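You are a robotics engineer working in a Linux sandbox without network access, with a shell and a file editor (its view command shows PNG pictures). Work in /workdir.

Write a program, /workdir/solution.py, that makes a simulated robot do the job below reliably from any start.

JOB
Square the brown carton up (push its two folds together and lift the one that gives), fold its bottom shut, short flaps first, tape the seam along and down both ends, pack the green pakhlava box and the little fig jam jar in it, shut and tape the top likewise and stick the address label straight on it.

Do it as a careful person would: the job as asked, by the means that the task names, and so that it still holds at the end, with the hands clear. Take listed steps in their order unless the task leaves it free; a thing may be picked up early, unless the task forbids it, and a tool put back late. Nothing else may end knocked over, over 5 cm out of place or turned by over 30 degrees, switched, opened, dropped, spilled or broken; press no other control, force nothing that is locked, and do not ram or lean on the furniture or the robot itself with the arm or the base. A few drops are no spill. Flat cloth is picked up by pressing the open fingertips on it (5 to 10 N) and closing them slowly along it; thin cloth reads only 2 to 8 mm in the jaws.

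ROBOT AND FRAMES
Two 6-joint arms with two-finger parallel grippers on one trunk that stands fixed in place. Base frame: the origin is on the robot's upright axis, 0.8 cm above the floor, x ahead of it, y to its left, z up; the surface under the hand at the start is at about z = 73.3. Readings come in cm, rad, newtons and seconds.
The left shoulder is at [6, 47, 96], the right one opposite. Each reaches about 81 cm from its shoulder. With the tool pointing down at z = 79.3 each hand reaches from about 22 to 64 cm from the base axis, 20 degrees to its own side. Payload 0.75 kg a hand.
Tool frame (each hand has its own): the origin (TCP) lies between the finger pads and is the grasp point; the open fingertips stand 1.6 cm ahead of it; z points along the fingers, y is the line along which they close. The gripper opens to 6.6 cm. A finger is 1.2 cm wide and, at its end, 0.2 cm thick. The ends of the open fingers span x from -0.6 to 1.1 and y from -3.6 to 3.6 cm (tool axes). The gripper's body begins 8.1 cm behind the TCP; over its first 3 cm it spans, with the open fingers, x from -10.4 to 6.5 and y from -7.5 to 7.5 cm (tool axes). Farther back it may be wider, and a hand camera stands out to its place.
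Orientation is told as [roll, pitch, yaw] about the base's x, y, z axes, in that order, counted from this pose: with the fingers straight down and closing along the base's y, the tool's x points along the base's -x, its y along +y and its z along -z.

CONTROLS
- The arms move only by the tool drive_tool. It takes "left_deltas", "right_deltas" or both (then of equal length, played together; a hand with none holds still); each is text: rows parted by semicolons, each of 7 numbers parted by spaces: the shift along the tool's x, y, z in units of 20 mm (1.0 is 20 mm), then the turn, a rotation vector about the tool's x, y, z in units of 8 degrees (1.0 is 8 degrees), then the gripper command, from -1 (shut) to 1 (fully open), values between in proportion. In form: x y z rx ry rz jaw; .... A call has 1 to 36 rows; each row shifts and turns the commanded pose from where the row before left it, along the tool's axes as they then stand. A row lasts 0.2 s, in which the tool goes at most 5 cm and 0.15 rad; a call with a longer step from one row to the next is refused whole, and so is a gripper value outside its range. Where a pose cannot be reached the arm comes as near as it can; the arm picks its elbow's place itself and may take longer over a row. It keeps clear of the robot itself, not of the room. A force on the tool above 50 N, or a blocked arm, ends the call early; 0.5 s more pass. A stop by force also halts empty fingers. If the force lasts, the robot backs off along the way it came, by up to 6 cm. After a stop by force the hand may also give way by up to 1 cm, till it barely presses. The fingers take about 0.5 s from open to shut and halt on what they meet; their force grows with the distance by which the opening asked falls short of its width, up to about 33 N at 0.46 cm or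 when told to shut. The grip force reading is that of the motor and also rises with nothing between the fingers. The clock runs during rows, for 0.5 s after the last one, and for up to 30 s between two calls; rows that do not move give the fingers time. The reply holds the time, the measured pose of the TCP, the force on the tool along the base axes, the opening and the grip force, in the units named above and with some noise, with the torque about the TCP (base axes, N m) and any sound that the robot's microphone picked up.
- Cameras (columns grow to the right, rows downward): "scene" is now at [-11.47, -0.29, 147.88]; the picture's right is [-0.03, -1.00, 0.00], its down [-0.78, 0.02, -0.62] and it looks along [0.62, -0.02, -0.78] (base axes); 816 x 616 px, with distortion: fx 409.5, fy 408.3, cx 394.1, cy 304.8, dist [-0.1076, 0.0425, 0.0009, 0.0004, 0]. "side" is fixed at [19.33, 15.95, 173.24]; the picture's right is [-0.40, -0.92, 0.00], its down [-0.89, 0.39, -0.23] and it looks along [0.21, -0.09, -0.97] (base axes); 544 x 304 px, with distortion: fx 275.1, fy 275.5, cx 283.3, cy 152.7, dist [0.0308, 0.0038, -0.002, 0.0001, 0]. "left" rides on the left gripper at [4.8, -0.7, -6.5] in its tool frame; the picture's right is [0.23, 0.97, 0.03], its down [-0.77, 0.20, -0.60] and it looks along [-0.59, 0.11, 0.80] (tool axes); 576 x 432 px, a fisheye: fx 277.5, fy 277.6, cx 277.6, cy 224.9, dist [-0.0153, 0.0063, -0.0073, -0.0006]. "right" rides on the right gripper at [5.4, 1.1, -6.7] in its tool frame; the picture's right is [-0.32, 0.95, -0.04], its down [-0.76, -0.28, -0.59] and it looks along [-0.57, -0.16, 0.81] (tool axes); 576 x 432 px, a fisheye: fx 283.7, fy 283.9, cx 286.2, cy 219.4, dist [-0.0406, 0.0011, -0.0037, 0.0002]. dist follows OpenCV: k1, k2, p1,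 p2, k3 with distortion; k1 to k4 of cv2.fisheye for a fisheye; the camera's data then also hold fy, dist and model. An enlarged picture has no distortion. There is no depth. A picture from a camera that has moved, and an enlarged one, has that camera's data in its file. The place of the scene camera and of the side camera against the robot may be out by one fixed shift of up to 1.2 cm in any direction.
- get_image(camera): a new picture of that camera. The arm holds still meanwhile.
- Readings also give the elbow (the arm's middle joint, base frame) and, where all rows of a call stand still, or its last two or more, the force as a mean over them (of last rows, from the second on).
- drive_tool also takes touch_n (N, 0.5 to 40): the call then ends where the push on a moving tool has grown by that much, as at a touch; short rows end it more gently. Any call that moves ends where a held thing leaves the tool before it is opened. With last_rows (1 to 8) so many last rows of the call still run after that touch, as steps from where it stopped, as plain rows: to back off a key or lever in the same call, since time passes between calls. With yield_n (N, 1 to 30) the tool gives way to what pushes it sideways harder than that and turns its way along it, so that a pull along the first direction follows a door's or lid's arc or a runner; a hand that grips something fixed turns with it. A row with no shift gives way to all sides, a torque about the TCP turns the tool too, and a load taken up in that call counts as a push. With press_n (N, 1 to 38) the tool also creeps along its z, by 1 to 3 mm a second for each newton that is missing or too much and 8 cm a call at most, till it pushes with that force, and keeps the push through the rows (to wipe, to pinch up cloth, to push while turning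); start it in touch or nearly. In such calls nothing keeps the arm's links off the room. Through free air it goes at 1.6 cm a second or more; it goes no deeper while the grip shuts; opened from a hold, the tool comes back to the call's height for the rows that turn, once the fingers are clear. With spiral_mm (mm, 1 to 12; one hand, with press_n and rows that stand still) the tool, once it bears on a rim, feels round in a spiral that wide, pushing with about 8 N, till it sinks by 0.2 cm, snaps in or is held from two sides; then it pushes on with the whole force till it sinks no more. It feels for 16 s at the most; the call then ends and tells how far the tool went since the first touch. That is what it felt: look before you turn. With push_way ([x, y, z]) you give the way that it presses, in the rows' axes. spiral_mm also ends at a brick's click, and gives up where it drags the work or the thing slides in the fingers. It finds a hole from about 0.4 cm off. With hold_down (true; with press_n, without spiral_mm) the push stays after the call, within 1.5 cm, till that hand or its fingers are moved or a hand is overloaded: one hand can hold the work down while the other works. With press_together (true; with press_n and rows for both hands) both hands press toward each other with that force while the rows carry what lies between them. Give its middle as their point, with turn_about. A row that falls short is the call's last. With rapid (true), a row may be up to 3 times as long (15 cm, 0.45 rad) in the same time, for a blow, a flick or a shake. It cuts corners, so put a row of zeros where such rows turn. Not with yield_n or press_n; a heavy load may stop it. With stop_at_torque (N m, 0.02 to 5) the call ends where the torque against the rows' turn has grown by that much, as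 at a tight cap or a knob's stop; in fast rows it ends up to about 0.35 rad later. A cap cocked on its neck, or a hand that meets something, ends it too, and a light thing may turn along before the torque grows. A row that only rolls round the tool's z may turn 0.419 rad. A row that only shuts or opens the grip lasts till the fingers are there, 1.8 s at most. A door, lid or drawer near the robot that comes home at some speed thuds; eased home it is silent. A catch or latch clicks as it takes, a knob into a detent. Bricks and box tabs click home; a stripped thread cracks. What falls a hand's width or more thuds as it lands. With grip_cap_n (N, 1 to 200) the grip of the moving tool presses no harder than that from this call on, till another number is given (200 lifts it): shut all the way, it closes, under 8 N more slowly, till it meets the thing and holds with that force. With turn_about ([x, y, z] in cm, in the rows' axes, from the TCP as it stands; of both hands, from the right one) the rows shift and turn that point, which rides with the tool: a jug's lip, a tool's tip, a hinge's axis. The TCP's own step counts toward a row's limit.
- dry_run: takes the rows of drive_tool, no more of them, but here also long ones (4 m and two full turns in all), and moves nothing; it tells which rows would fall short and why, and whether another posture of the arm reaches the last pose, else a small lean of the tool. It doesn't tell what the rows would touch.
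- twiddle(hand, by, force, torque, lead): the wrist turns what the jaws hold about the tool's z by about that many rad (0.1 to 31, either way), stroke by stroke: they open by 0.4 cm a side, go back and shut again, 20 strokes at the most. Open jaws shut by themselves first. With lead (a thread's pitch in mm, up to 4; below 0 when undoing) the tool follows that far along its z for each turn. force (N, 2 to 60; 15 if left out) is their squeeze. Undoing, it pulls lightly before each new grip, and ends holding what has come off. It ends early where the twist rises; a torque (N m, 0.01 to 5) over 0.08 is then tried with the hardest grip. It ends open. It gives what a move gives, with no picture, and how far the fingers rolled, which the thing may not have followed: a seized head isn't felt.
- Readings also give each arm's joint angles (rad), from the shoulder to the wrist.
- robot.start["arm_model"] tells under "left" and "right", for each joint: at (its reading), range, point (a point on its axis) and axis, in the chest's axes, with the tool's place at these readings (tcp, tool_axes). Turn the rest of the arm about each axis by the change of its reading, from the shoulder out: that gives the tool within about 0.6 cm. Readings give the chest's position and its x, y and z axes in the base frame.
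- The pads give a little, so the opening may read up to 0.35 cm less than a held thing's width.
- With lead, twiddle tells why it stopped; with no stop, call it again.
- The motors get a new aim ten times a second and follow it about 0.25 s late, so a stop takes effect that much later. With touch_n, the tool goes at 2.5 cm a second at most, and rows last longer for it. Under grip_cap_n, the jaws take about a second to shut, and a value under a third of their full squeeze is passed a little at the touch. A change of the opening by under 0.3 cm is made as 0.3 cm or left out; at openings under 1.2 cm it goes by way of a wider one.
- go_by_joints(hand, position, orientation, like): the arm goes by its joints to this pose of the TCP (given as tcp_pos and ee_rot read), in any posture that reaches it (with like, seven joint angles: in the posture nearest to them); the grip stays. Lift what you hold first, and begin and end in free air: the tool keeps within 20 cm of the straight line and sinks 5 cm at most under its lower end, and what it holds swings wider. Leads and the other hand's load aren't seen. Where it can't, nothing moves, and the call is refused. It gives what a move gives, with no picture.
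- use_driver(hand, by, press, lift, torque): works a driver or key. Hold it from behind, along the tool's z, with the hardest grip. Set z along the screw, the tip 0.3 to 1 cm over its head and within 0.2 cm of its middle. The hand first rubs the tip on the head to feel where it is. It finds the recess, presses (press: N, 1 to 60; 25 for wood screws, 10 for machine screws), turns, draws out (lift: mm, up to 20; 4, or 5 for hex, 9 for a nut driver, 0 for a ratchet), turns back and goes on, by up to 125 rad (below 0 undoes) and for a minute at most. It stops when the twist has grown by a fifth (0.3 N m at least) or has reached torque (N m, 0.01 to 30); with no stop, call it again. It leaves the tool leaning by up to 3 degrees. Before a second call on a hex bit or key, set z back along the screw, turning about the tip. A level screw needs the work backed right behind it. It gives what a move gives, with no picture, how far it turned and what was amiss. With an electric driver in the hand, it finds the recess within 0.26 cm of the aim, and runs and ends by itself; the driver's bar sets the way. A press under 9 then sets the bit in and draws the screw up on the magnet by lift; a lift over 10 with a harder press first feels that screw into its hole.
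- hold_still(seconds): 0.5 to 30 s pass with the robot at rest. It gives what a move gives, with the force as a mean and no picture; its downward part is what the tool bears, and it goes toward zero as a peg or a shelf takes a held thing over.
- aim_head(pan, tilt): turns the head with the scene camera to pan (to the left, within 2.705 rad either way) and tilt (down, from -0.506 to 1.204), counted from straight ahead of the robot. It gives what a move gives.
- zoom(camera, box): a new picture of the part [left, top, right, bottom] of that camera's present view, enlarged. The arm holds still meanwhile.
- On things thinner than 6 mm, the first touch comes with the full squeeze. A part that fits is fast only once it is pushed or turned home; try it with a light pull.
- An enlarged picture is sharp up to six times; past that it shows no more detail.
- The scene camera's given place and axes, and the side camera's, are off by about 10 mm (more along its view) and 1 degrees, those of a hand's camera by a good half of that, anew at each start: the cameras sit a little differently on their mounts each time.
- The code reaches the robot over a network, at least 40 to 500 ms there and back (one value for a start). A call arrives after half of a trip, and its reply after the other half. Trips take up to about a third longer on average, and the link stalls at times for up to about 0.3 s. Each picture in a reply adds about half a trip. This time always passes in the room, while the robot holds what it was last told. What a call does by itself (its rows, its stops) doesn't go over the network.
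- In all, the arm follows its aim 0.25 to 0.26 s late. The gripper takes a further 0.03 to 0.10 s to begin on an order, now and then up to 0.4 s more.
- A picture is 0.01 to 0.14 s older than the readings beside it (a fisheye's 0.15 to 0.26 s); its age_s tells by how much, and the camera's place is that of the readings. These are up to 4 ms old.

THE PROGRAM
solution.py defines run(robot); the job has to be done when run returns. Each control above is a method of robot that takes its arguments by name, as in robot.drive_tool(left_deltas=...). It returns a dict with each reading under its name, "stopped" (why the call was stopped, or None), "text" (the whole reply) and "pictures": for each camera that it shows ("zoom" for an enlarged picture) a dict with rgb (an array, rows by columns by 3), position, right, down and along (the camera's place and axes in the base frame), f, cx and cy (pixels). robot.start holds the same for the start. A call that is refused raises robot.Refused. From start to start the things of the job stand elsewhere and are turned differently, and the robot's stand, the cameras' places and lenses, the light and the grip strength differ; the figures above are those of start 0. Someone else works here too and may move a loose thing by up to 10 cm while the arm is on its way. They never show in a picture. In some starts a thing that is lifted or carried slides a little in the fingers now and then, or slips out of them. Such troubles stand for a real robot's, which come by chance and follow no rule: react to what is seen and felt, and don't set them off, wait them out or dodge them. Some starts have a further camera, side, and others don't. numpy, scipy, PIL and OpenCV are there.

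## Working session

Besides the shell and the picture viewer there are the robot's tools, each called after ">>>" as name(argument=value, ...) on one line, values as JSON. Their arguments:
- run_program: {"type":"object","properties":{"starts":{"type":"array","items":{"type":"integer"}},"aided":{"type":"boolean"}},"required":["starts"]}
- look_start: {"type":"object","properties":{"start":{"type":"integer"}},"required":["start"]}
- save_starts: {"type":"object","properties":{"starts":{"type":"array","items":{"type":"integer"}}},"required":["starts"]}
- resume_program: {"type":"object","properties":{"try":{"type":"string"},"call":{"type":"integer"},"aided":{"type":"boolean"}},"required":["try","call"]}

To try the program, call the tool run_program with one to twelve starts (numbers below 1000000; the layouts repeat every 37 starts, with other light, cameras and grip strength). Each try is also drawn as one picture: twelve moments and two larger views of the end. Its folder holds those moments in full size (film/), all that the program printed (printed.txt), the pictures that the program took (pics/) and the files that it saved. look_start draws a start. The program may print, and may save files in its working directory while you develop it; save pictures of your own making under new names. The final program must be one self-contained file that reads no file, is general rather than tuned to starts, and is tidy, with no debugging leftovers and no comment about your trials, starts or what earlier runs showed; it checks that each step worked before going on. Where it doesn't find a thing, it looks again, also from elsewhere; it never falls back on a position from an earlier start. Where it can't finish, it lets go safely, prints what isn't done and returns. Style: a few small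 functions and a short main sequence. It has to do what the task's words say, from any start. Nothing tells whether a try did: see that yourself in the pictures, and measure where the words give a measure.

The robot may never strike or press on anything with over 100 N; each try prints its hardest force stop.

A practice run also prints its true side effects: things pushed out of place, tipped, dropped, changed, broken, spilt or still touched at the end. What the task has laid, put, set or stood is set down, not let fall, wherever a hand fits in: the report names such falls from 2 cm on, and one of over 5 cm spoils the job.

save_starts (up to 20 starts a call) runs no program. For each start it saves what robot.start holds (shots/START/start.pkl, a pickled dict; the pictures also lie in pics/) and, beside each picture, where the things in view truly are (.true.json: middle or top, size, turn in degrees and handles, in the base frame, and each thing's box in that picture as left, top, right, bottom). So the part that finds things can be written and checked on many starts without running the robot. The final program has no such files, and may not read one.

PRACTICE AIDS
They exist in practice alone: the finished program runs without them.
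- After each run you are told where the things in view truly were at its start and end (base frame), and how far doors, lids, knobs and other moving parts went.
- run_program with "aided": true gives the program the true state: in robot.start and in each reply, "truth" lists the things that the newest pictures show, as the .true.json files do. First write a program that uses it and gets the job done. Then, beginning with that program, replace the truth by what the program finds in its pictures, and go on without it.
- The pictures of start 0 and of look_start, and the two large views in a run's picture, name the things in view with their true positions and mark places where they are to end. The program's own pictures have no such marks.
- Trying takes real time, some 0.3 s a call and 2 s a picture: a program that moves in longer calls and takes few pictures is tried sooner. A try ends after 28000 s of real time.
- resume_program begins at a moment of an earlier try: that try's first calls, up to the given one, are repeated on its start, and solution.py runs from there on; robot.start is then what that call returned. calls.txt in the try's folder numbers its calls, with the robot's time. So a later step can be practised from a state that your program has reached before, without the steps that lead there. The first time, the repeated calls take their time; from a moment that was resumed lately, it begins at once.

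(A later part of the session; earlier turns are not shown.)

```bash
cd /workdir && cat src/a_geometry.py src/b_arms.py src/c_things.py
```

```text
"""Erects, packs, tapes and labels a carton with two arms.

Lengths are in cm, angles in degrees, forces in newtons; poses are 4 x 4 matrices, alone or stacked.
A hand's pose is that of the point between its fingertips. A carton's frame has x along its
length, from the left hand's end to the right hand's, y away from the robot and z up.
"""
from collections import namedtuple
from contextlib import suppress

import cv2
import numpy as np
from numpy.linalg import inv, norm
from scipy.optimize import differential_evolution, least_squares, lsq_linear
from scipy.spatial.transform import Rotation


class Trouble(Exception):
    """A step did not come out as it should."""


class OutOfReach(Trouble):
    """An arm could not take a pose."""


# ------------------------------------------------------------------ geometry

X, Y, Z = range(3)


def sin(angle):
    return np.sin(np.radians(angle))


def cos(angle):
    return np.cos(np.radians(angle))


def atan(y, x):
    return np.degrees(np.arctan2(y, x))


def wrap(angle, period=360):
    return (angle + period / 2) % period - period / 2


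def shift(x=0.0, y=0.0, z=0.0):
    offset = np.stack(np.broadcast_arrays(x, y, z), -1)
    frame = np.tile(np.eye(4), offset.shape[:-1] + (1, 1))
    frame[..., :3, 3] = offset
    return frame


def spin(axis, angle):
    frame, i, j = np.tile(np.eye(4), np.shape(angle) + (1, 1)), (axis + 1) % 3, (axis + 2) % 3
    frame[..., i, i] = frame[..., j, j] = cos(angle)
    frame[..., j, i], frame[..., i, j] = sin(angle), -sin(angle)
    return frame


def spot(x, y, z, yaw):
    return shift(x, y, z) @ spin(Z, yaw)


def aim(x, y, z, bearing, dip, roll=0):
    """A hand at (x, y, z) that points along the bearing and down by dip, its camera underneath."""
    return spot(x, y, z, bearing) @ spin(Y, 90 + np.asarray(dip)) @ spin(Z, roll)


def place(frame):
    return frame[..., :3, 3]


def yaw_of(frame):
    return atan(frame[..., 1, 0], frame[..., 0, 0])


def carried(frame, points):
    return np.asarray(points, float) @ np.swapaxes(frame[..., :3, :3], -1, -2) + frame[..., None, :3, 3]


def difference(goal, frame):
    """Shift and rotation vector, in base axes, that take frame to goal."""
    turn = Rotation.from_matrix(goal[..., :3, :3] @ np.swapaxes(frame[..., :3, :3], -1, -2))
    return np.concatenate([place(goal) - place(frame), turn.as_rotvec(degrees=True)], -1)


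def moved(frame, step):
    result = shift(*step[:3]) @ frame
    result[:3, :3] = Rotation.from_rotvec(step[3:], degrees=True).as_matrix() @ frame[:3, :3]
    return result


def grid(*axes):
    return [values.ravel() for values in np.meshgrid(*axes)]


def corners(size):
    return np.column_stack(grid((-0.5, 0.5), (-0.5, 0.5), (0, 1))) * size


def drum(radius, bottom, top):
    angles, heights = grid(np.arange(0, 360, 15), (bottom, top))
    return np.column_stack([radius * cos(angles), radius * sin(angles), heights])


Block = namedtuple("Block", "frame size")  # stands on its frame's origin


def clearance(balls, blocks):
    """The least gap between balls (x, y, z, radius) and blocks."""
    least = np.full(balls.shape[:-2], np.inf)
    for frame, size in blocks:
        beyond = abs(carried(inv(frame @ shift(z=size[2] / 2)), balls[..., :3])) - np.divide(size, 2)
        gaps = norm(np.maximum(beyond, 0), axis=-1) + np.minimum(beyond.max(-1), 0) - balls[..., 3]
        least = np.minimum(least, gaps.min(-1))
    return least


def balls_at(frame, balls):
    centres = carried(frame, balls[:, :3])
    return np.concatenate([centres, np.broadcast_to(balls[:, 3:], centres.shape[:-1] + (1,))], -1)


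# ------------------------------------------------------------------ the arms' build

HANDS = LEFT, RIGHT = "left", "right"
SIDES = {LEFT: 1, RIGHT: -1}
SHOULDER = {LEFT: shift(6, 47, 96), RIGHT: shift(6, -47, 96)}
JOINT_SIGNS = {LEFT: np.array([-1, 1, 1, -1, 1, -1]), RIGHT: np.ones(6)}
LOWEST, HIGHEST = np.array([[-165, -95, 40, -166, -97, -166], [165, 62, 168, 166, 118, 166]])
STRIDE = 8  # the most that a joint turns in one row
UPPER_ARM, ELBOW_OFFSET, FOREARM = 30, 5.955, 30
WRIST_TO_TIPS, TIPS_TO_TCP = shift(0.35, 0, 21.52), shift(-0.35, 0, -1.55)
STIFFNESS = np.radians([70, 265, 227, 78, 45, 10.4])  # N m for each degree
SAG = np.array([0, 0.15, 0.155, 0.57, 0.29, 0])  # degrees for each N m of weight
FRICTION = np.array([0.115, 0.17, 0.17, 0.115, 0.23, 0.14])
LOAD_FRICTION = np.array([0, 0.08, 0.08, 0.23, 0, 0])
PLATFORM = Block(shift(-12), (60, 140, 83.3))
BODY = [Block(shift(6, 47), (20, 20, 100)), Block(shift(6, -47), (20, 20, 100)), Block(shift(-18), (20, 30, 160))]
HAND_BALLS = np.array(
    [(x, y, -10, 1.3) for x in (-1.2, 0.6) for y in (-6.2, -3.7, -1.2, 1.2, 3.7, 6.2)]
    + [(5, 0, -9.6, 1.1), (-8.5, 0, -13.6, 2.9), (-1.3, 0, -13, 2.9), (-0.3, 0, -17, 3), (-0.3, 0, -21.5, 3.4)])


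def hand_balls(jaw):
    fingers = [(0, side * (jaw / 2 + 0.2 * radius), -depth, radius)
               for side in (-1, 1) for depth, radius in ((0.5, 0.5), (2, 1), (4, 1.7), (6.5, 2.4))]
    return np.vstack([fingers, HAND_BALLS])


def links(hand, joints):
    """The frames of the elbow, the wrist and the fingertips."""
    q = np.moveaxis(joints, -1, 0)
    elbow = SHOULDER[hand] @ spin(Z, q[0]) @ spin(Y, q[1]) @ shift(ELBOW_OFFSET, 0, UPPER_ARM)
    wrist = elbow @ spin(Y, q[2]) @ shift(z=FOREARM)
    return elbow, wrist, wrist @ spin(Z, q[3]) @ spin(Y, q[4]) @ spin(Z, q[5]) @ WRIST_TO_TIPS


def postures(hand, pose):
    """Both sets of joint angles for a pose, and the room that each has to spare, roughly in cm."""
    x, y, z = np.moveaxis(place(inv(SHOULDER[hand]) @ pose @ inv(WRIST_TO_TIPS)), -1, 0)
    upper, kink, span = np.hypot(UPPER_ARM, ELBOW_OFFSET), atan(ELBOW_OFFSET, UPPER_ARM), norm([x, y, z], axis=0)
    bend = np.degrees(np.arccos(np.clip((span ** 2 - upper ** 2 - FOREARM ** 2) / (2 * upper * FOREARM), -1, 1)))
    lean = atan(np.hypot(x, y), z) - atan(FOREARM * sin(bend), upper + FOREARM * cos(bend))
    w = spin(Y, -lean - bend) @ spin(Z, -atan(y, x)) @ pose
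    one = np.stack([atan(y, x), lean - kink, bend + kink, atan(w[..., 1, 2], w[..., 0, 2]),
                    atan(norm(w[..., :2, 2], axis=-1), w[..., 2, 2]), atan(w[..., 2, 1], -w[..., 2, 0])], -1)
    both = np.stack([one, wrap(one * [1, 1, 1, 1, -1, 1] + [0, 0, 0, 180, 0, 180])])
    room = np.minimum(both - LOWEST, HIGHEST - both)[..., [1, 3, 4, 5]].min(-1) / 2
    return both, np.minimum(room, np.minimum(59 - span, span - 16))


def jacobian(hand, joints, point=np.eye(4)):
    poses = links(hand, joints + 0.01 * np.eye(7, 6))[2] @ point
    return poses[6], difference(poses[:6], poses[6]).T / 0.01


def past_straight_wrist(before, after):
    """The least change to the joints by which a row has the wrist straight neither halfway nor at its end."""
    bend = next(bend for bend in (0, 0.4, -0.4, 0.8, -0.8, 1.3, -1.3) if min(abs(after[4] + bend), abs(before[4] + after[4] + bend) / 2) > 0.39)
    return bend * np.eye(6)[4]


def weight_torques(hand, joints, load):
    elbow, wrist, tips = (place(frame)[:, 2] for frame in links(hand, joints + 0.01 * np.eye(7, 6)))
    energy = 0.0981 * (0.7 * elbow + 0.92 * wrist + (0.28 + load) * tips)
    return (energy[:6] - energy[6]) / np.radians(0.01)


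# ------------------------------------------------------------------ moving the arms

Way = namedtuple("Way", "poses jaw push", defaults=(None, 0))  # jaw: opening; push: force in base axes
Load = namedtuple("Load", "name thing grip mass balls nose", defaults=[np.eye(4)])  # grip, nose: in the thing's frame
NO_LOAD = Load(None, None, np.eye(4), 0, np.empty((0, 4)))
ROW_TIME, ROWS_PER_CALL, WIDE_OPEN = 0.2, 36, 6.6


class Arm:
    """One arm: what it was last told, and how to tell it more."""

    def __init__(self, hand, reply):
        self.hand, self.load = hand, NO_LOAD
        self.zeros = np.zeros(6)  # what the joints' readings are out by
        self.read(reply)
        self.jaw = self.opening
        self.start_anew()

    def read(self, reply):
        self.measured = np.degrees(np.delete(reply[f"{self.hand}_joint angles"], 2)) * JOINT_SIGNS[self.hand] + self.zeros
        self.at, self.opening = links(self.hand, self.measured)[2], reply[f"{self.hand}_gripper_width"]

    @property
    def nose(self):
        """Where the hand, or what it holds, meets the work; in the hand's frame."""
        return inv(self.load.grip) @ self.load.nose

    def tcp(self, joints):
        """The pose that the robot reads at these joint angles."""
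        return links(self.hand, joints - self.zeros)[2] @ TIPS_TO_TCP

    def start_anew(self, lead=0):
        self.pose, self.joints, self.lead, self.sent = self.at, self.measured, lead, self.tcp(self.measured + lead)
        self.push, self.trend, self.adrift = np.zeros(3), np.zeros(6), True

    def balls(self, joints, jaw):
        elbow, wrist, tips = links(self.hand, joints)
        forearm = np.array([(0, 0, -depth, 4) for depth in range(5, 31, 5)])
        return np.concatenate([balls_at(tips, hand_balls(jaw)), balls_at(wrist, forearm),
                               balls_at(tips @ inv(self.load.grip), self.load.balls)], -2)

    def follow(self, pose, before):
        """Joint angles within a stride of those before. Where these can't give the pose, the hand leans about its nose."""
        lowest = LOWEST + np.array([0, 0, 20, 0, 0, 0]) * self.load.mass  # a loaded arm should not stretch
        weights, joints = np.array([1, 1, 1, 0.07, 0.07, 0.07]), np.clip(before, lowest, HIGHEST)
        bounds = np.clip([joints - STRIDE, joints + STRIDE], lowest, HIGHEST)
        for _ in range(3):
            now, slopes = jacobian(self.hand, joints, self.nose)
            terms = np.vstack([slopes * weights[:, None], 0.003 * np.eye(6)])
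            wanted = np.concatenate([difference(pose @ self.nose, now) * weights, 0.003 * (before - joints)])
            joints = joints + lsq_linear(terms, wanted, bounds - joints, "bvls").x
        return joints

    def row(self, joints, jaw, push):
        """The row that leads to these joint angles, allowing for sag, friction and the wanted push."""
        self.trend, before = np.clip(self.trend + (joints - self.joints) / 0.17, -1, 1), self.joints + self.lead
        self.joints, self.jaw, self.push = joints, jaw, push
        self.pose, slopes = links(self.hand, joints)[2], jacobian(self.hand, joints, self.nose)[1]
        weight = weight_torques(self.hand, joints, self.load.mass)
        lead = weight * SAG + self.trend * (FRICTION + abs(weight) * LOAD_FRICTION)
        lead += np.degrees(push @ slopes[:3]) / 100 / STIFFNESS
        self.lead = lead + past_straight_wrist(before - self.zeros, joints + lead - self.zeros)
        step = difference(inv(self.sent) @ self.tcp(joints + self.lead), np.eye(4))
        step = np.round(step / max(1, norm(step[:3]) / 4.9, norm(step[3:]) / 8.5), 3)
        self.sent = self.sent @ moved(np.eye(4), step)
        return " ".join(f"{value:.6f}" for value in (*step[:3] / 2, *step[3:] / 8, np.clip(2 * jaw / WIDE_OPEN - 1, -1, 1)))

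    def posture_for(self, poses):
        """Joint angles for the first of the poses from which the others are followed best."""
        between = [moved(a, part * difference(b, a)) for a, b in zip(poses, poses[1:]) for part in np.arange(0, 1, 0.2)]
        both, room = postures(self.hand, np.array([*between, poses[-1]]))
        turning = abs(np.diff(both, axis=1)).sum((1, 2)) + abs(both[:, 0] - self.joints).sum(1) / 2
        joints = both[np.argmin(turning + abs(both[:, 0, [3, 5]]).sum(1) - 400 * np.minimum(room, 0).mean(1)), 0]
        for _ in range(3):
            joints = self.follow(poses[0], joints)
        return joints

    def route(self, goal, jaw, blocks, other):
        """A path of joint angles to the goal, straight or by one waypoint, clear of blocks and the other arm."""
        spread = np.linspace(0, 1, 300)[:, None] ** 0.5 * [25, 25, 25, 50, 40, 50]
        vias = (self.joints + goal) / 2 + np.random.default_rng(0).normal(size=spread.shape) * spread
        best = None
        for batch in np.split(np.clip(vias, LOWEST, HIGHEST), [1, 60, 120, 180, 240]):
            paths = np.concatenate([np.linspace(self.joints, batch, 16)[:-1], np.linspace(batch, goal, 16)])
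            balls = self.balls(paths, jaw)
            gaps = np.minimum(clearance(balls, blocks), gap_between(balls, other))
            gone, left = (norm(balls - balls[end], axis=-1).max(-1) for end in (0, -1))
            wanted = np.minimum(3, np.minimum(gaps[0] + gone / 8, gaps[-1] + left / 8) - 0.5)
            lack = np.maximum(wanted - gaps, 0).max(0)
            costs = 300 * lack + norm(np.diff(balls, axis=0), axis=-1).max(-1).sum(0)
            pick = costs.argmin()
            if best is None or costs[pick] < best[0]:
                best = costs[pick], lack[pick], paths[:, pick]
            if best[1] < 0.1:
                break
        if best[1] > 2:
            raise Trouble(f"the {self.hand} arm finds no free way")
        return best[2]

    def paced(self, path):
        """The path at one set of joint angles for each row."""
        poses = links(self.hand, path)[2]
        steps = difference(poses[1:], poses[:-1])
        rows = np.max([abs(np.diff(path, axis=0)).max(1) / STRIDE, norm(steps[:, :3], axis=1) / 4,
                       norm(steps[:, 3:], axis=1) / 7.5], 0) * (1.4 if self.load.name else 1)
        clock = np.cumsum([0, *rows])
        ticks = np.linspace(0, clock[-1], int(clock[-1]) + 2)[1:]
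        return np.column_stack([np.interp(ticks, clock, joint) for joint in path.T])


def gap_between(balls, others):
    a, b = balls[..., :, None, :], others[..., None, :, :]
    return (norm(a[..., :3] - b[..., :3], axis=-1) - a[..., 3] - b[..., 3]).min((-1, -2))


def padded(values, length):
    return [values[min(i, len(values) - 1)] for i in range(length)]


class Arms(dict):
    """Both arms, by hand."""

    def __init__(self, robot):
        super().__init__({hand: Arm(hand, robot.start) for hand in HANDS})
        self.robot, self.report = robot, ""

    def call(self, control, **arguments):
        reply = getattr(self.robot, control)(**arguments)
        self.report = reply["text"]
        halted = reply["stopped"] or "out of reach" in self.report
        for arm in self.values():
            arm.read(reply)
            if halted:
                arm.start_anew(0 if reply["stopped"] else arm.lead)
        if halted:
            raise Trouble(reply["stopped"]) if reply["stopped"] else OutOfReach("a pose was out of reach")

    def play(self, tracks, **options):
        length = max(map(len, tracks.values()))
        for first in range(0, length, ROWS_PER_CALL):
            rows = {f"{hand}_deltas": ";".join(self[hand].row(*state) for state in padded(track, length)[first:][:ROWS_PER_CALL])
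                    for hand, track in tracks.items()}
            self.call("drive_tool", **rows, **options)

    def spaced(self, ways, speed):
        """For each row along the ways, each hand's pose, opening and push."""
        stops = {}
        for hand, way in ways.items():
            arm, poses = self[hand], np.reshape(way.poses, (-1, 4, 4))
            jaws = np.broadcast_to(arm.jaw if way.jaw is None else way.jaw, len(poses))
            stops[hand] = [(arm.pose, arm.jaw, arm.push), *zip(poses, jaws, np.broadcast_to(way.push, (len(poses), 3)))]
        length = max(map(len, stops.values()))
        for i in range(length - 1):
            legs = {hand: padded(stops[hand], length)[i:i + 2] for hand in ways}
            steps = {hand: difference(end[0], begin[0]) for hand, (begin, end) in legs.items()}
            seconds = max(max(norm(step[:3]) / speed, norm(step[3:]) / min(5 * speed, 34)) for step in steps.values())
            for part in np.linspace(0, 1, int(seconds / ROW_TIME) + 2)[1:]:
                yield {hand: (moved(begin[0], part * steps[hand]), *(a + part * (b - a) for a, b in zip(begin[1:], end[1:])))
                       for hand, (begin, end) in legs.items()}

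    def glide(self, ways, speed=8):
        """Moves the hands in step and in straight lines through the poses of their ways."""
        joints = {hand: self[hand].follow(self[hand].pose, self[hand].measured) for hand in ways}
        tracks = {hand: [] for hand in ways}
        for goals in self.spaced(ways, speed):
            for _ in range(20):
                before = dict(joints)
                for hand, (pose, jaw, push) in goals.items():
                    joints[hand] = self[hand].follow(pose, before[hand])
                    tracks[hand].append((joints[hand], jaw, push))
                if all(abs(joints[hand] - before[hand]).max() < STRIDE - 0.01 for hand in ways):
                    break
            for hand in ways:
                if norm(place((links(hand, joints[hand])[2] - goals[hand][0]) @ self[hand].nose)) > 1:
                    raise OutOfReach(f"the work is out of the {hand} hand's reach")
        self.play(tracks)

    def move(self, hand, poses, jaw=None, push=0, speed=8):
        self.glide({hand: Way(poses, jaw, push)}, speed)

    def insist(self, ways):
        """Goes pose by pose against a resistance, each time aiming farther by what was missing."""
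        leads = {hand: place(self[hand].pose - self[hand].at) for hand in ways}
        for i in range(max(len(way.poses) for way in ways.values())):
            goals = {hand: way.poses[min(i, len(way.poses) - 1)] for hand, way in ways.items()}
            self.glide({hand: Way(shift(*leads[hand]) @ goals[hand]) for hand in ways}, speed=5)
            for hand in ways:
                lead = leads[hand] + place(goals[hand] - self[hand].at)
                leads[hand] = lead / max(1, norm(lead) / 4)

    def travel(self, ways, blocks):
        """Takes the hands through free air to the first poses of their ways."""
        standing = {hand: arm.balls(arm.joints, arm.jaw) for hand, arm in self.items()}
        tracks = {}
        for hand, way in ways.items():
            arm, other = self[hand], RIGHT if hand == LEFT else LEFT
            jaw = arm.jaw if way.jaw is None else way.jaw
            goal = arm.posture_for(np.reshape(way.poses, (-1, 4, 4)))
            path = arm.paced(arm.route(goal, max(jaw, arm.jaw), blocks, standing[other]))
            tracks[hand] = [(joints, width, np.zeros(3)) for joints, width in zip(path, np.linspace(arm.jaw, jaw, len(path) + 1)[1:])]
            standing[hand] = arm.balls(goal, jaw)
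        length = max(map(len, tracks.values()))
        sweeps = [self[hand].balls(np.array([state[0] for state in padded(track, length)]), WIDE_OPEN) for hand, track in tracks.items()]
        together = len(sweeps) == 1 or gap_between(*sweeps).min() > 2
        for group in [tracks] if together else [dict([item]) for item in tracks.items()]:
            self.sweep(group)
        for hand in ways:
            if self[hand].adrift or abs(self[hand].measured - self[hand].joints).max() > 60 or norm(place(self[hand].pose - self[hand].at)) > 1:
                self.settle(self[hand])

    def sweep(self, tracks):
        """Plays tracks through free air. Rows may fail where a wrist is straight; that place is passed by the joints."""
        try:
            self.play(tracks)
        except OutOfReach:
            hand, track = max(tracks.items(), key=lambda item: len(item[1]))
            reached = norm(difference(links(hand, np.array([state[0] for state in track]))[2], self[hand].at), axis=1).argmin()
            tracks = {hand: track[reached + 2:] or track[-1:] for hand, track in tracks.items()}
            for hand, track in tracks.items():
                self[hand].row(*track[0])
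                self.settle(self[hand])
            self.play(tracks)

    def settle(self, arm):
        """In free air: gives the robot the arm's pose and posture outright, for the rows to count from."""
        arm.sent, arm.lead, arm.adrift = arm.tcp(arm.joints), 0, False
        angles = Rotation.from_matrix((arm.sent @ spin(Y, 180))[:3, :3]).as_euler("xyz")
        self.call("go_by_joints", hand=arm.hand, position=place(arm.sent).tolist(), orientation=angles.tolist(),
                  like=np.insert(np.radians(arm.joints) * JOINT_SIGNS[arm.hand], 2, 0).tolist())
        self.move(arm.hand, arm.pose)

    def grip(self, hand, jaw, force=200):
        """Opens or shuts the fingers and returns the opening that they come to."""
        arm = self[hand]
        self.play({hand: [(arm.joints, jaw, arm.push)] * 3}, grip_cap_n=force)
        return arm.opening

    def wait(self, seconds):
        self.call("hold_still", seconds=seconds)


# ------------------------------------------------------------------ the things of the job

BOX, JAR, GUN, LABEL, CARTON = "green pakhlava box", "little fig jam jar", "red tape gun", "address label", "brown carton"
SIZES = {BOX: (12, 5.5, 3.35), JAR: (4.5, 4.5, 5), GUN: (30.7, 12.5, 5.8), LABEL: (7.6, 11.4, 0)}  # the jar's is its lid's width
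LONG, SHORT, WALL, FLAP, CARD = 22, 15, 10.1, 7.7, 0.4  # the carton's inner sizes
END, SIDE, FOLD = LONG / 2 + CARD, SHORT / 2 + CARD, (LONG + SHORT) / 2
BOTTOM_NEAR, BOTTOM_UP, TOP_NEAR, TOP_UP = range(1, 5)  # the carton's stances, a quarter turn apart
MIDDLE_HEIGHT = {BOTTOM_NEAR: SIDE, BOTTOM_UP: WALL / 2 + FLAP + 0.1, TOP_NEAR: SIDE, TOP_UP: WALL / 2 + 0.2}
BOTTOM, TOP = range(2)
SHORT_FLAPS, LONG_FLAPS = slice(0, 2), slice(2, 4)  # of an end's left, right, far and near flap
ROLLER = shift(14.15, -5.05, 2.9)  # in the frame of the gun as it lies, x from its handle forward
GUN_PARTS = [Block(shift(-8.9, -1.75), (13, 2.4, 4.7)), Block(shift(3.55, 0.65), (11, 7.5, 5.8)),
             Block(shift(3.55, 0.65), (7.5, 11, 5.8)), Block(shift(12, -3.5), (7, 6, 5.8))]
GUN_BALLS = np.array([(-13.5, -1.75, 2.9, 2.2), (-9.5, -1.75, 2.9, 2.2), (13.5, -4.3, 2.9, 2.9)]
                     + [(3.55 + 3 * cos(angle), 0.65 + 3 * sin(angle), 2.9, 2.9) for angle in range(0, 360, 60)])
# The red handle and hub, then the roll and the roller with the blade.
GUN_OUTLINE = [corners((12.7, 1.9, 3.2)) + (-8.95, -1.8, 1.3), drum(3.7, 5.3, 5.4) + (3.55, 0.65, 0),
               drum(5.5, 0.5, 5.3) + (3.55, 0.65, 0), np.vstack([drum(1.2, 0.5, 5.3) + (14.15, -5.05, 0), drum(0.1, 0.5, 5.3) + (12.5, -2.7, 0)])]
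FEEDER = Block(shift(0, 2.6, -7.5), (12, 11.8, 7.5))  # in the frame of the label
FEEDER_OUTLINE = corners((11.7, 10.8, 7.5)) + (0, 3, -7.5)


def carton_parts(stance, angle, flaps):
    """The corners of the carton's body and of each flap, from the table under its middle; angle is that between its walls."""
    lean, depth = SHORT / 2 * cos(angle), SHORT / 2 * sin(angle)
    middle = shift(z=depth + CARD if stance % 2 else MIDDLE_HEIGHT[stance]) @ spin(X, -90 * stance)
    walls = middle @ spot([-LONG / 2, LONG / 2, -lean, lean], [0, 0, depth, -depth], 0, [270 - angle, 90 - angle, 90, -90])
    sheets = np.array([corners((CARD, width, 1)) + (CARD / 2, 0, 0) for width in (SHORT, SHORT, LONG, LONG)])
    parts = [np.vstack(carried(walls, (sheets - (0, 0, 0.5)) * (1, 1, WALL)))]
    for end, angles in ((-1, flaps[BOTTOM, [0, 1, 3, 2]]), (1, flaps[TOP])):
        hinges = walls @ shift(z=end * (WALL / 2 - np.array([CARD, CARD, 0, 0]))) @ spin(Y, -end * angles)
        parts += list(carried(hinges, sheets * (1, 0.96, end * FLAP)))
    return parts


class Job:
    """The robot and all that is known of the work."""

    def __init__(self, robot):
        self.robot, self.arms = robot, Arms(robot)
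        self.table = 74  # to within a cm or two, until it is measured
        self.grey = self.edge = None  # the table's colour and near edge
        self.lens, self.mount = None, np.eye(4)  # the scene camera, and its true place against the stated one
        self.things, self.limits = {}, []
        self.carton, self.stance, self.angle, self.flaps = None, BOTTOM_NEAR, 2, np.zeros((2, 4))
        self.work_spot = self.pack_spot = self.gun_home = None
        self.failures = 0  # of the present step

    @property
    def rim(self):
        """The carton's frame at the upper edge of its walls."""
        return self.carton @ shift(z=MIDDLE_HEIGHT[self.stance] + WALL / 2)

    @property
    def flat(self):
        """The frame that the lying carton would have if it sank flat."""
        return self.carton @ shift(SHORT / 2 * (1 - cos(self.angle)))

    @property
    def upper_end(self):
        return TOP if self.stance == TOP_UP else BOTTOM

    @property
    def upper_flaps(self):
        return self.flaps[self.upper_end]

    def blocks(self, *names):
        found = []
        for name in names:
            if name == CARTON and self.carton is not None:
                extent = abs(np.vstack(carton_parts(self.stance, self.angle, self.flaps))).max(0)
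                found.append(Block(self.carton, extent * (2, 2, 1)))
            elif name in self.things:
                thing = self.things[name]
                parts = {GUN: GUN_PARTS, LABEL: [FEEDER, Block(shift(), thing.size)]}.get(name, [Block(shift(), thing.size)])
                found += [Block(thing.frame @ part.frame, part.size) for part in parts]
        return found

    def travel(self, ways):
        room = [Block(shift(), (300, 300, self.table)), PLATFORM, *BODY, *self.limits]
        self.arms.travel(ways, room + self.blocks(CARTON, *self.things))

    def park(self, *hands):
        self.travel({hand: Way(aim(42, 34 * SIDES[hand] - 4, self.table + 32, -20 * SIDES[hand], 45)) for hand in hands or HANDS})
```

```bash
cd /workdir && sed -n 64,360p src/e_steps.py
```

```text
def on_short_flaps(y):
    """The way of the open right hand down to where it has a finger on each short flap."""
    return shift([-0.5, -5.8, -5.8], y, [11.5, 4.8, -1]) @ spin(X, 11) @ aim(0, 0, 0, 180, 67, 90) @ shift(y=-3.6)


ON_SEAM, BESIDE_SEAM = aim(-7, 0, 0.6, 0, 44), aim(-6.5, 5.2, 0.6, -42, 40, -65) @ shift(y=2.5)
# The roller's way, from the rim: x, z, the gun's forward lean, and the push along x and z.
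TAPE_START = [(17, 2, -15, 0, 0), (14.8, -4.1, -32, 0, 0), (12.6, -4.1, -32, -4, 0)]
TAPE_UP = [(12.6, -4.1, -32, -7, 0)] * 2 + [(12.6, -1.2, -32, -7, 0)]
TAPE_ON = [(12.6, -0.2, -32, -6.5, 0), (12.2, 1, -30, -5, -1), (10.5, 1.3, -24, -2, -8), (4, 1.3, -15, -2, -8)]
TAPE_ALONG = [(3, 1.3, -13, -2, -8), (-9.5, 1.3, 24, -2, -8), (-11, 0.3, 30, -2, -5), (-14.2, -0.3, 35, -1, -3),
              (-14, -1.7, 38, 0, 0), (-12.6, -1.7, 40, 4.5, -1)]
TAPE_DOWN = [(-12.6, -2, 40, 6, -1), (-12.6, -3.7, 39, 6, -1)]
TAPE_CUT = [(-12.6, -3.8, 14, 5, 0), (-12.6, -3.8, 6, 6, 0), (-12.6, -3.8, -2, 7, 0), (-22, -2, -15, 0, 0), (-25, 0, -28, 0, 0)]
TAPE_OFF = [(-15.5, -3, 0, 0, 0), (-15.5, 6, -20, 0, 0), (0, 8, -10, 0, 0)]


def gun_at(stations):
    x, z, lean = np.transpose(stations)[:3]
    return shift(x, 0, z) @ spin(X, 90) @ spin(Z, lean - 60) @ inv(ROLLER)


def on_label(x, y, height):
    return shift(*place(LABEL_SEAT)) @ aim(x, y, np.add(height, 0.2), 130, 65)


def item_grip(name, size):
    return aim(0.3, 0, size[Z] - 1.7, 0, 87) if name == BOX else aim(0.5, 0, size[Z] - 1.7, 0, 63)


# ------------------------------------------------------------------ choosing among places


def room(hand, frames, poses, blocks=(), jaw=0):
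    """For each frame, the least reach or clearance that the hand has to spare at the poses in it."""
    poses = frames[:, None] @ poses
    reach = postures(hand, poses)[1].max(0)
    return (np.minimum(reach, clearance(balls_at(poses, hand_balls(jaw)), blocks)) if blocks else reach).min(1)


def roomiest(*rooms):
    return np.exp(-np.array(rooms)).sum(0).argmin()


def tumbling(hand, frames):
    """For each of the carton's frames, the hand's lowest poses in turning it over."""
    return frames[:, None] @ shift(z=SIDE - 0.5) @ at_end_wall(SIDES[hand], yaw_of(frames)[:, None], *grid((0, 90), (0, 2.5)))


def tumbling_room(hand, frames, blocks):
    return room(hand, shift()[None], tumbling(hand, frames), [PLATFORM, *blocks])


def best_drift(job):
    """How far the carton should slide to the right as it opens, for both hands to get at it afterward."""
    drifts, blocks = np.arange(0, 13), job.blocks(*job.things)
    tubes = job.flat @ shift(drifts - SHORT / 2)
    return drifts[roomiest(*(tumbling_room(hand, tubes, blocks) for hand in HANDS), 7 - drifts / 4,
                           room(LEFT, tubes, [*at_fold(1, -END, [1, 3.5], np.array([70, 35])), on_tube(1, POISED)], blocks))]


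def choose_spots(job):
    """Finds where the carton can stand so that both hands manage every step, and where to pack it."""
    x, y, yaw, nearer = grid(np.arange(34, 47, 1.5), np.arange(-24, -3, 2), np.arange(-68, -49, 3), np.arange(0, 15, 2))
    spots, items = spot(x, y, job.table, yaw), job.blocks(BOX, JAR, LABEL)
    packs = spots @ shift(-nearer)
    rooms = [place(inv(job.edge) @ spots)[:, X] - 7, place(inv(job.edge) @ packs)[:, X] - 3]
    for stance in (BOTTOM_UP, TOP_UP):
        rims = spots @ shift(z=MIDDLE_HEIGHT[stance] + WALL / 2)
        rooms += [room(LEFT, rims, [BESIDE_SEAM, shift(z=4) @ at_long_flap(1, 10), at_short_flap(1, 110)]),
                  room(RIGHT, rims, [shift(z=1) @ at_short_flap(-1, -20), at_long_flap(-1, 20)]) + 1,
                  room(RIGHT, rims, gun_at(TAPE_ALONG[3:]) @ GUN_GRIP) - 3, room(RIGHT, rims, gun_at(TAPE_DOWN) @ GUN_GRIP, [PLATFORM])]
    outline = np.array([(a * END, b * SIDE, 3, 0) for a, b in zip(*grid((-1, -0.5, 0.5, 1), (-1, -0.5, 0, 0.5, 1)))])
    rooms += [tumbling_room(LEFT, spots, items), tumbling_room(RIGHT, spots, []),
              tumbling_room(RIGHT, spots, job.blocks(GUN)) + 3, clearance(balls_at(spots, outline), job.blocks(GUN)),
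              clearance(balls_at(packs, outline), [PLATFORM, *items]), 7 - nearer / 3,
              room(LEFT, packs, [SEATS[name] @ item_grip(name, job.things[name].size) for name in (BOX, JAR)])]
    best = roomiest(*rooms)
    job.work_spot, job.pack_spot = spots[best], packs[best]


# ------------------------------------------------------------------ the steps


def rise(job, height, *hands, back=0):
    job.arms.glide({hand: Way(shift(z=height) @ job.arms[hand].at @ shift(z=-back)) for hand in hands or HANDS}, speed=10)


def close_in(job, name, ways_for):
    """Takes the hands to the start of their ways at a thing, following it if it has been moved meanwhile."""
    frame = find(job, name)
    for _ in range(4):
        ways = ways_for(frame)
        job.travel(ways)
        before, reached, frame = frame, [arm.joints for arm in job.arms.values()], find(job, name)
        change = difference(frame, before)
        if norm(change[:3]) < 1.2 and norm(change[3:]) < 6:
            if not np.allclose(reached, [arm.joints for arm in job.arms.values()]):
                job.travel(ways)
            return {hand: way._replace(poses=frame @ inv(before) @ way.poses) for hand, way in ways.items()}
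    raise Trouble(f"the {name} does not stay in its place")


def calibrate(job):
    """Finds from pictures of the fingertips how the camera truly sits and what the joints' readings are out by."""
    def unpack(errors):
        camera, *zeros = np.split(errors * np.array([1.5] * 6 + [1, 0.15, 0.15, 2.5, 2.5, 2.5] * 2), 3)
        return moved(np.eye(4), camera), dict(zip(HANDS, zeros))

    def misses(errors):
        mount, zeros = unpack(errors)
        pixels = np.ravel([project(picture._replace(frame=picture.frame @ mount), place(links(hand, joints + zeros[hand])[2] @ shift(*tip))) - pixel
                           for picture, hand, joints, tip, pixel in sightings])
        return np.concatenate([pixels / (16 + pixels ** 2) ** 0.25, errors])

    sightings = []
    for x, y, z, bearing, dip, roll in SHOWN_POSES:
        job.travel(pair(shift(0, 4 * (job.failures % 3) - 10), lambda k: aim(x, k * y, z, -k * bearing, dip, k * roll), WIDE_OPEN))
        for hand, arm in job.arms.items():
            picture = look(job, place(arm.at), 14)
            sightings += [(picture, hand, arm.measured, *seen) for seen in see_fingertips(picture, arm, 170)]
    fit = least_squares(misses, np.zeros(18))
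    if (abs(fit.fun[:-18]) < 2).sum() < 32:
        raise Trouble("the fingertips were not seen well enough")
    job.mount, zeros = unpack(fit.x)
    for hand, arm in job.arms.items():
        arm.zeros = zeros[hand]


def get_ready(job):
    job.arms.call("aim_head", pan=-0.1, tilt=0.9)
    job.lens = job.robot.get_image(camera="scene")["pictures"]["scene"]
    job.limits = [Block(shift(), (300, 300, job.table + 10)), Block(shift(90), (62, 300, 115))]
    job.park()
    calibrate(job)


def feel_table(job):
    """Lowers the left hand beside the flat carton until the table holds it up."""
    beside = job.carton @ at_fold(1, -FOLD - 2, 0.35)
    job.travel({LEFT: Way(above(beside, 8), 0)})
    for height in np.arange(2, -3, -0.6):
        job.arms.move(LEFT, shift(z=height) @ beside, push=6 * DOWN, speed=4)
        reached = place(job.arms[LEFT].at - beside)[Z]
        if reached > height:
            job.table += reached
            return rise(job, 8, LEFT)
    raise Trouble("the table is not to be felt")


def survey(job):
    """Finds the table and the things on it, and plans where to work."""
    job.park()
    find_table(job)
    job.carton = spot(45, -10, job.table, -80)
    for name, y, yaw in ((BOX, 25, 0), (JAR, 25, 0), (LABEL, 25, -90), (GUN, -45, 0)):  # where to begin looking
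        job.things[name] = Block(spot(45, y, job.table, yaw), np.array(SIZES[name]))
        find(job, name, 0.12)
    behind = shift(*place(find(job, CARTON))) @ shift(23, 12)
    job.limits = [Block(behind @ spin(Y, 35) @ shift(15), (30, 56, 34))]  # the leaflet leans there
    feel_table(job)
    job.park()
    for name in (CARTON, *SIZES):
        find(job, name, 0.08)
    choose_spots(job)


def open_carton(job):
    """Pushes the flat carton's folds together and lifts the one that gives, until the walls are past upright."""
    def contact(hand):
        return place(inv(flat) @ arms[hand].at @ (shift(-0.5) if hand == LEFT else shift(y=-arms[hand].opening / 2)))

    def at_lifted_fold(foot, angles):
        slope = np.maximum(angles, 59)
        return flat @ at_fold(-1, foot + LONG + SHORT * cos(angles) - overlap * cos(slope),
                              floor[RIGHT][Z] + CARD + hover + SHORT * sin(angles) - overlap * sin(slope), np.interp(angles, [25, 60], [62, 50]))

    def open_to(angles, forces, speed):
        foot = floor[LEFT][X] + np.interp(angles, [62, 66], [0, drift])
        diagonal = np.column_stack([LONG + SHORT * cos(angles), np.zeros(len(angles)), SHORT * sin(angles)])
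        push = diagonal @ flat[:3, :3].T * (forces / norm(diagonal, axis=1))[:, None]
        height = np.interp(angles, [60, 62, 80, POISED], [0, 0.6, 0.8, 3.2])
        left = at_fold(1, foot + height * cos(angles), floor[LEFT][Z] + height, np.interp(angles, [66, POISED], [70, 35]))
        arms.glide({LEFT: Way(flat @ left, np.interp(angles, [60, 64], [0, 3]), push * (0.9, 0.9, 0) + np.outer(np.less(angles, 60), 5 * DOWN)),
                    RIGHT: Way(shift(z=trim) @ at_lifted_fold(foot, angles), AJAR, np.outer(np.interp(angles, [80, 92], [0, 16]), DOWN) - push)}, speed)
        return norm(contact(RIGHT) - contact(LEFT))

    arms, trim, hover = job.arms, 0, (0, 0.15, -0.15, 0.3, 0)[job.failures]
    ways = close_in(job, CARTON, lambda _: {
        hand: Way(job.flat @ at_fold(k, -k * (FOLD + 1), [8, 1.2, 0.2 + 0.15 * k]), AJAR * (k < 0), np.outer([0, 0, 6], DOWN))
        for hand, k in SIDES.items()})
    flat, drift = job.flat, best_drift(job) + 1
    if job.angle < 9:
        arms.glide(ways, speed=4)
        floor, overlap = {hand: contact(hand) for hand in HANDS}, 0
        arms.move(RIGHT, flat @ at_fold(-1, [FOLD + 1, floor[LEFT][X] + 2 * FOLD], floor[RIGHT][Z] + 0.8 + hover), speed=3)
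        for force in (7, 15):
            open_to([2, 2], [force - 4, force], 3)
            trim -= 0.7 * (place(arms[RIGHT].at - arms[RIGHT].pose)[Z] + trim)
        squeezed, opened = open_to([7], [15], 1.5), open_to([15, 25], [15, 15], 3)
        if not 0.35 < squeezed - opened < 1.8 or opened < 34.5:
            open_to([2], [8], 6)
            raise Trouble("the carton did not open")
        open_to([30, 37, 45, 52, 60], [12, 8, 6, 5, 3], 6)
    else:  # the fold is up already, so a finger can reach under it
        arms.glide({LEFT: ways[LEFT]}, speed=4)
        floor, overlap, angle = dict.fromkeys(HANDS, contact(LEFT)), 1.7, min(job.angle + 2, 60)
        job.travel({RIGHT: Way(above(at_lifted_fold(floor[LEFT][X] + 3, angle), 4))})
        open_to(np.linspace(angle, 60, 5), 3, 4)
    open_to([62, 66, 80, 92, POISED], 3, 6)
    job.carton, job.angle = flat @ shift(contact(LEFT)[X] + END + 0.5), 90


def bend_past_square(job):
    """The left hand holds the carton up while the right one moves from the fold onto it, to lean it the other way."""
    arms, tube = job.arms, job.carton
    arms.move(LEFT, tube @ [*at_fold(1, [-END - 2, -END - 6], [4.5, 19], np.array([35, 40])), *above(on_tube(1, POISED), 3)],
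              push=np.outer([0, 0, 0, 14], DOWN), speed=12)
    if place(arms[LEFT].at - arms[LEFT].pose)[Z] < -1.5:
        raise Trouble("the carton fell back")
    arms.move(RIGHT, [arms[RIGHT].at @ shift(z=-5), *tube @ above(on_tube(-1, POISED), 3)], push=np.outer([0, 0, 14], DOWN))
    rise(job, 0, LEFT, back=9)
    arms.move(RIGHT, tube @ on_tube(-1, [112, 124, 135]), push=np.outer([12, 9, 6], DOWN), speed=6)
    arms.wait(15)
    arms.move(RIGHT, tube @ on_tube(-1, [124, 112, 100, 90]), speed=4)
    rise(job, 0, RIGHT, back=8)


def square_up(job):
    find(job, CARTON)
    if job.angle < 76:
        open_carton(job)
        bend_past_square(job)
        find(job, CARTON)
    if job.angle < 76:
        raise Trouble("the carton did not stay square")


def tumble(job, quarters):
    """Lifts the carton by its end walls, turns it over by a quarter, or not at all, and sets it down on the work spot."""
    def clamp(frames, turned, gap, force):
        return {hand: Way(frames @ shift(0, -k * skew * sin(turned), -k * skew * cos(turned))
                          @ at_end_wall(k, yaw_of(frames), turned + rolled[hand], gap), 0, k * force * frames[..., :3, X])
                for hand, k in SIDES.items()}

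    def best_roll(hand):
        rolls, ends = np.arange(-15, 46, 15), np.array([job.carton @ shift(*before), goal])
        poses = ends @ at_end_wall(SIDES[hand], yaw_of(ends), rolls[:, None] + turned[[0, -1]], 2.5)
        return rolls[roomiest(room(hand, shift()[None], poses, [PLATFORM, *job.blocks(*job.things)]), 3 - abs(rolls) / 30)]

    arms = job.arms
    skew, offset = (0.6, 0) if job.stance == BOTTOM_NEAR else (0, 2.45)  # a skew grip keeps an open tube square
    before, after = (place(shift(z=MIDDLE_HEIGHT[stance]) @ spin(X, -90 * stance) @ shift(z=offset))
                     for stance in (job.stance, job.stance + quarters))
    parts = np.linspace(0, 1, 7)
    turned, goal = 90 * quarters * parts, job.work_spot @ shift(z=after[Z] - 1)
    rolled = {hand: best_roll(hand) for hand in HANDS}
    close_in(job, CARTON, lambda carton: clamp(carton @ shift(*before) @ shift(z=[5, 5, 5]), turned[::3], 3, 0))
    start = job.carton @ shift(*before)
    arms.glide(clamp(start, 0, 2, 0), speed=10)
    arms.glide(clamp(start @ shift(z=[0, 0]), 0, np.array([0.3, 0]), np.array([[0], [10]])), speed=4)
    swing = np.array([moved(start, part * difference(goal, start)) for part in parts])
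    place(swing)[:, Z] = job.table + before[Z] * cos(turned) + after[Z] * sin(turned) + 2
    arms.glide(clamp(swing, turned, 0, 10), speed=5)
    arms.glide(clamp(goal, turned[-1], 0, 10), speed=4)
    arms.glide(clamp(goal @ shift(z=[0.3, 6]), turned[-1], np.array([2, 3]), 0), speed=7)
    job.carton, job.stance = job.work_spot @ shift(0, -after[Y]), job.stance + quarters


def turn_to(job, stance):
    if job.failures:
        find_stance(job, stance - 1, stance)
    if job.stance != stance:
        tumble(job, 1)
        find_stance(job, stance - 1, stance)
    if job.stance != stance:
        raise Trouble("the carton did not turn over")


def fetch_back(job):
    """Carries the carton back to the work spot if it has been moved off it."""
    offset = difference(find(job, CARTON), job.work_spot)
    if norm(offset[:3]) > 5.5 or norm(offset[3:]) > 16:
        tumble(job, 0)


def fold_short_flaps(job):
    """Both hands push at once, so that the carton stays put, and a little off the middle, which keeps it square."""
    arms = job.arms
    fetch_back(job)
    close_in(job, CARTON, lambda _: pair(job.rim, lambda k: above(at_short_flap(k, np.array([-25, 50, 110])), 4), AJAR))
    rim = job.rim
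    arms.glide(pair(rim, lambda k: [shift(z=1) @ at_short_flap(k, -20), at_short_flap(k, -5)]))
    arms.insist(pair(rim, lambda k: at_short_flap(k, np.array([12, 30, 50, 70, 90, 112, 112]))))
    arms.wait(6)
    arms.glide(pair(rim, lambda k: [at_short_flap(k, 85), at_short_flap(k, 50), shift(-3 * k, 0, 7) @ at_short_flap(k, 45)]))
```

```bash
cd /workdir && grep -n "def open_carton" -A75 src_088/e_steps.py; cat build.py; cat dev/x5.py
```

```text
227:def open_carton(job):
228-    """Pushes the flat carton's folds together and lifts the one that gives, until the walls stand upright."""
229-    def contact(hand):
230-        return place(inv(flat) @ arms[hand].at @ (shift(-0.5) if hand == LEFT else shift(y=-arms[hand].opening / 2)))
231-
232-    def open_to(angles, forces, speed):
233-        foot = floor[LEFT][X] + np.interp(angles, [62, 66], [0, drift])
234-        diagonal = np.column_stack([LONG + SHORT * cos(angles), np.zeros(len(angles)), SHORT * sin(angles)])
235-        push = diagonal @ flat[:3, :3].T * (forces / norm(diagonal, axis=1))[:, None]
236-        left = at_fold(1, foot, floor[LEFT][Z] + np.interp(angles, [60, 62, 90], [0, 0.6, 0.8]), np.interp(angles, [66, 90], [70, 47]))
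237-        right = at_fold(-1, foot + diagonal[:, X], floor[RIGHT][Z] + CARD + hover + diagonal[:, Z], np.interp(angles, [25, 60], [62, 50]))
238-        arms.glide({LEFT: Way(flat @ left, np.interp(angles, [60, 64], [0, 3]), push * (0.9, 0.9, 0) + np.outer(np.less(angles, 60), 5 * DOWN)),
239-                    RIGHT: Way(flat @ shift(z=trim) @ right, AJAR, np.outer(np.interp(angles, [78, 88], [0, 16]), DOWN) - push)}, speed)
240-        return norm(contact(RIGHT) - contact(LEFT))
241-
242-    arms, trim, hover = job.arms, 0, (0, 0.15, -0.15, 0.3, 0)[job.failures]
243-    ways = close_in(job, CARTON, lambda _: {
244-        hand: Way(job.flat @ at_fold(k, -k * (FOLD + 1), [8, 1.2, 0.2 + 0.15 * k]), AJAR * (k < 0), np.outer([0, 0, 6], DOWN))
245-        for hand, k in SIDES.items()})
246-    arms.glide(ways, speed=4)
247-    flat, drift = job.flat, best_drift(job) + 1
248-    floor = {hand: contact(hand) for hand in HANDS}
249-    arms.move(RIGHT, flat @ at_fold(-1, [FOLD + 1, floor[LEFT][X] + 2 * FOLD], floor[RIGHT][Z] + 0.8 + hover), speed=3)
250-    if job.angle < 9:
251-        for force in (7, 15):
252-            open_to([2, 2], [force - 4, force], 3)
253-            trim -= 0.7 * (place(arms[RIGHT].at - arms[RIGHT].pose)[Z] + trim)
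254-        squeezed, opened = open_to([7], [15], 1.5), open_to([15, 25], [15, 15], 3)
255-        if not 0.35 < squeezed - opened < 1.8 or opened < 34.5:
256-            open_to([2], [8], 6)
257-            raise Trouble("the carton did not open")
258-    else:
259-        open_to([min(job.angle, 55) - 2] * 2, [0, np.interp(job.angle, [25, 50], [14, 5])], 4)
260-    angles = np.array([angle for angle in (30, 37, 45, 52, 60, 62, 66, 78, 89) if angle > min(job.angle, 55)])
261-    open_to(angles, np.interp(angles, [30, 37, 45, 62], [12, 8, 6, 3]), 6)
262-    job.carton, job.angle = flat @ shift(contact(LEFT)[X] + END), 90
263-
264-
265-def bend_past_square(job):
266-    """The left hand holds the carton up while the right one moves from the fold onto it, to lean it the other way."""
267-    arms, tube = job.arms, job.carton
268-    arms.move(LEFT, tube @ [*at_fold(1, [-END - 1, -END - 4], [1, 19], 47), *above(on_tube(1, 90), 3)],
269-              push=np.outer([0, 0, 0, 14], DOWN), speed=12)
270-    arms.move(RIGHT, [arms[RIGHT].at @ shift(z=-4), *tube @ above(on_tube(-1, 90), 3)], push=np.outer([0, 0, 14], DOWN))
271-    rise(job, 0, LEFT, back=9)
272-    arms.move(RIGHT, tube @ on_tube(-1, [100, 112, 124, 135]), push=np.outer([14, 12, 9, 6], DOWN), speed=6)
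273-    arms.wait(15)
274-    arms.move(RIGHT, tube @ on_tube(-1, [124, 112, 100, 90]), speed=4)
275-    rise(job, 0, RIGHT, back=8)
276-
277-
278-def square_up(job):
279-    find(job, CARTON)
280-    if job.angle < 76:
281-        open_carton(job)
282-        bend_past_square(job)
283-        find(job, CARTON)
284-    if job.angle < 76:
285-        raise Trouble("the carton did not stay square")
286-
287-
288-def tumble(job, quarters):
289-    """Lifts the carton by its end walls, turns it over by a quarter, or not at all, and sets it down on the work spot."""
290-    def clamp(frames, turned, gap, force):
291-        return {hand: Way(frames @ shift(0, -k * skew * sin(turned), -k * skew * cos(turned))
292-                          @ at_end_wall(k, yaw_of(frames), turned + rolled[hand], gap), 0, k * force * frames[..., :3, X])
293-                for hand, k in SIDES.items()}
294-
295-    def best_roll(hand):
296-        rolls, ends = np.arange(-15, 46, 15), np.array([job.carton @ shift(*before), goal])
297-        poses = ends @ at_end_wall(SIDES[hand], yaw_of(ends), rolls[:, None] + turned[[0, -1]], 2.5)
298-        return rolls[roomiest(room(hand, shift()[None], poses, [PLATFORM, *job.blocks(*job.things)]), 3 - abs(rolls) / 30)]
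299-
300-    arms = job.arms
301-    skew, offset = (0.6, 0) if job.stance == BOTTOM_NEAR else (0, 2.45)  # a skew grip keeps an open tube square
302-    before, after = (place(shift(z=MIDDLE_HEIGHT[stance]) @ spin(X, -90 * stance) @ shift(z=offset))
"""build.py [final] | [fake] [until=STEP] [from=RUN:STEP]"""
import sys,glob,pickle
a=dict((x.split('=')+[''])[:2] for x in sys.argv[1:])
src=''.join(open(f).read() for f in sorted(glob.glob('/workdir/src/[a-y]_*.py')))
if 'final' not in a:
    res,frm,n=None,None,0
    if 'from' in a:
        run,frm=a['from'].split(':'); d=glob.glob(f'/workdir/runs/{run}*')[0]; n,s=pickle.load(open(f'{d}/at_{frm}.pkl','rb')); res=pickle.dumps(s); print('resume',d.split('/')[-1],'call',n)
    src+=f"\nFAKE={'fake' in a}; UNTIL={a.get('until')!r}; FROM={frm!r}; CALL0={n}; OPT={a!r}\nRESUME={res!r}\n"+open('/workdir/src/z_dev.py').read()+(open('/workdir/'+a['x']).read() if 'x' in a else '')
open('/tmp/fake_solution.py' if 'fake' in a else '/workdir/solution.py','w').write(src)

def _x(job):
    find(job, CARTON); open_carton(job)
    rise(job, 0, RIGHT, back=9); back_off(job)
    attempt(job, square_up)
STEPS[3] = ('x', _x)
```

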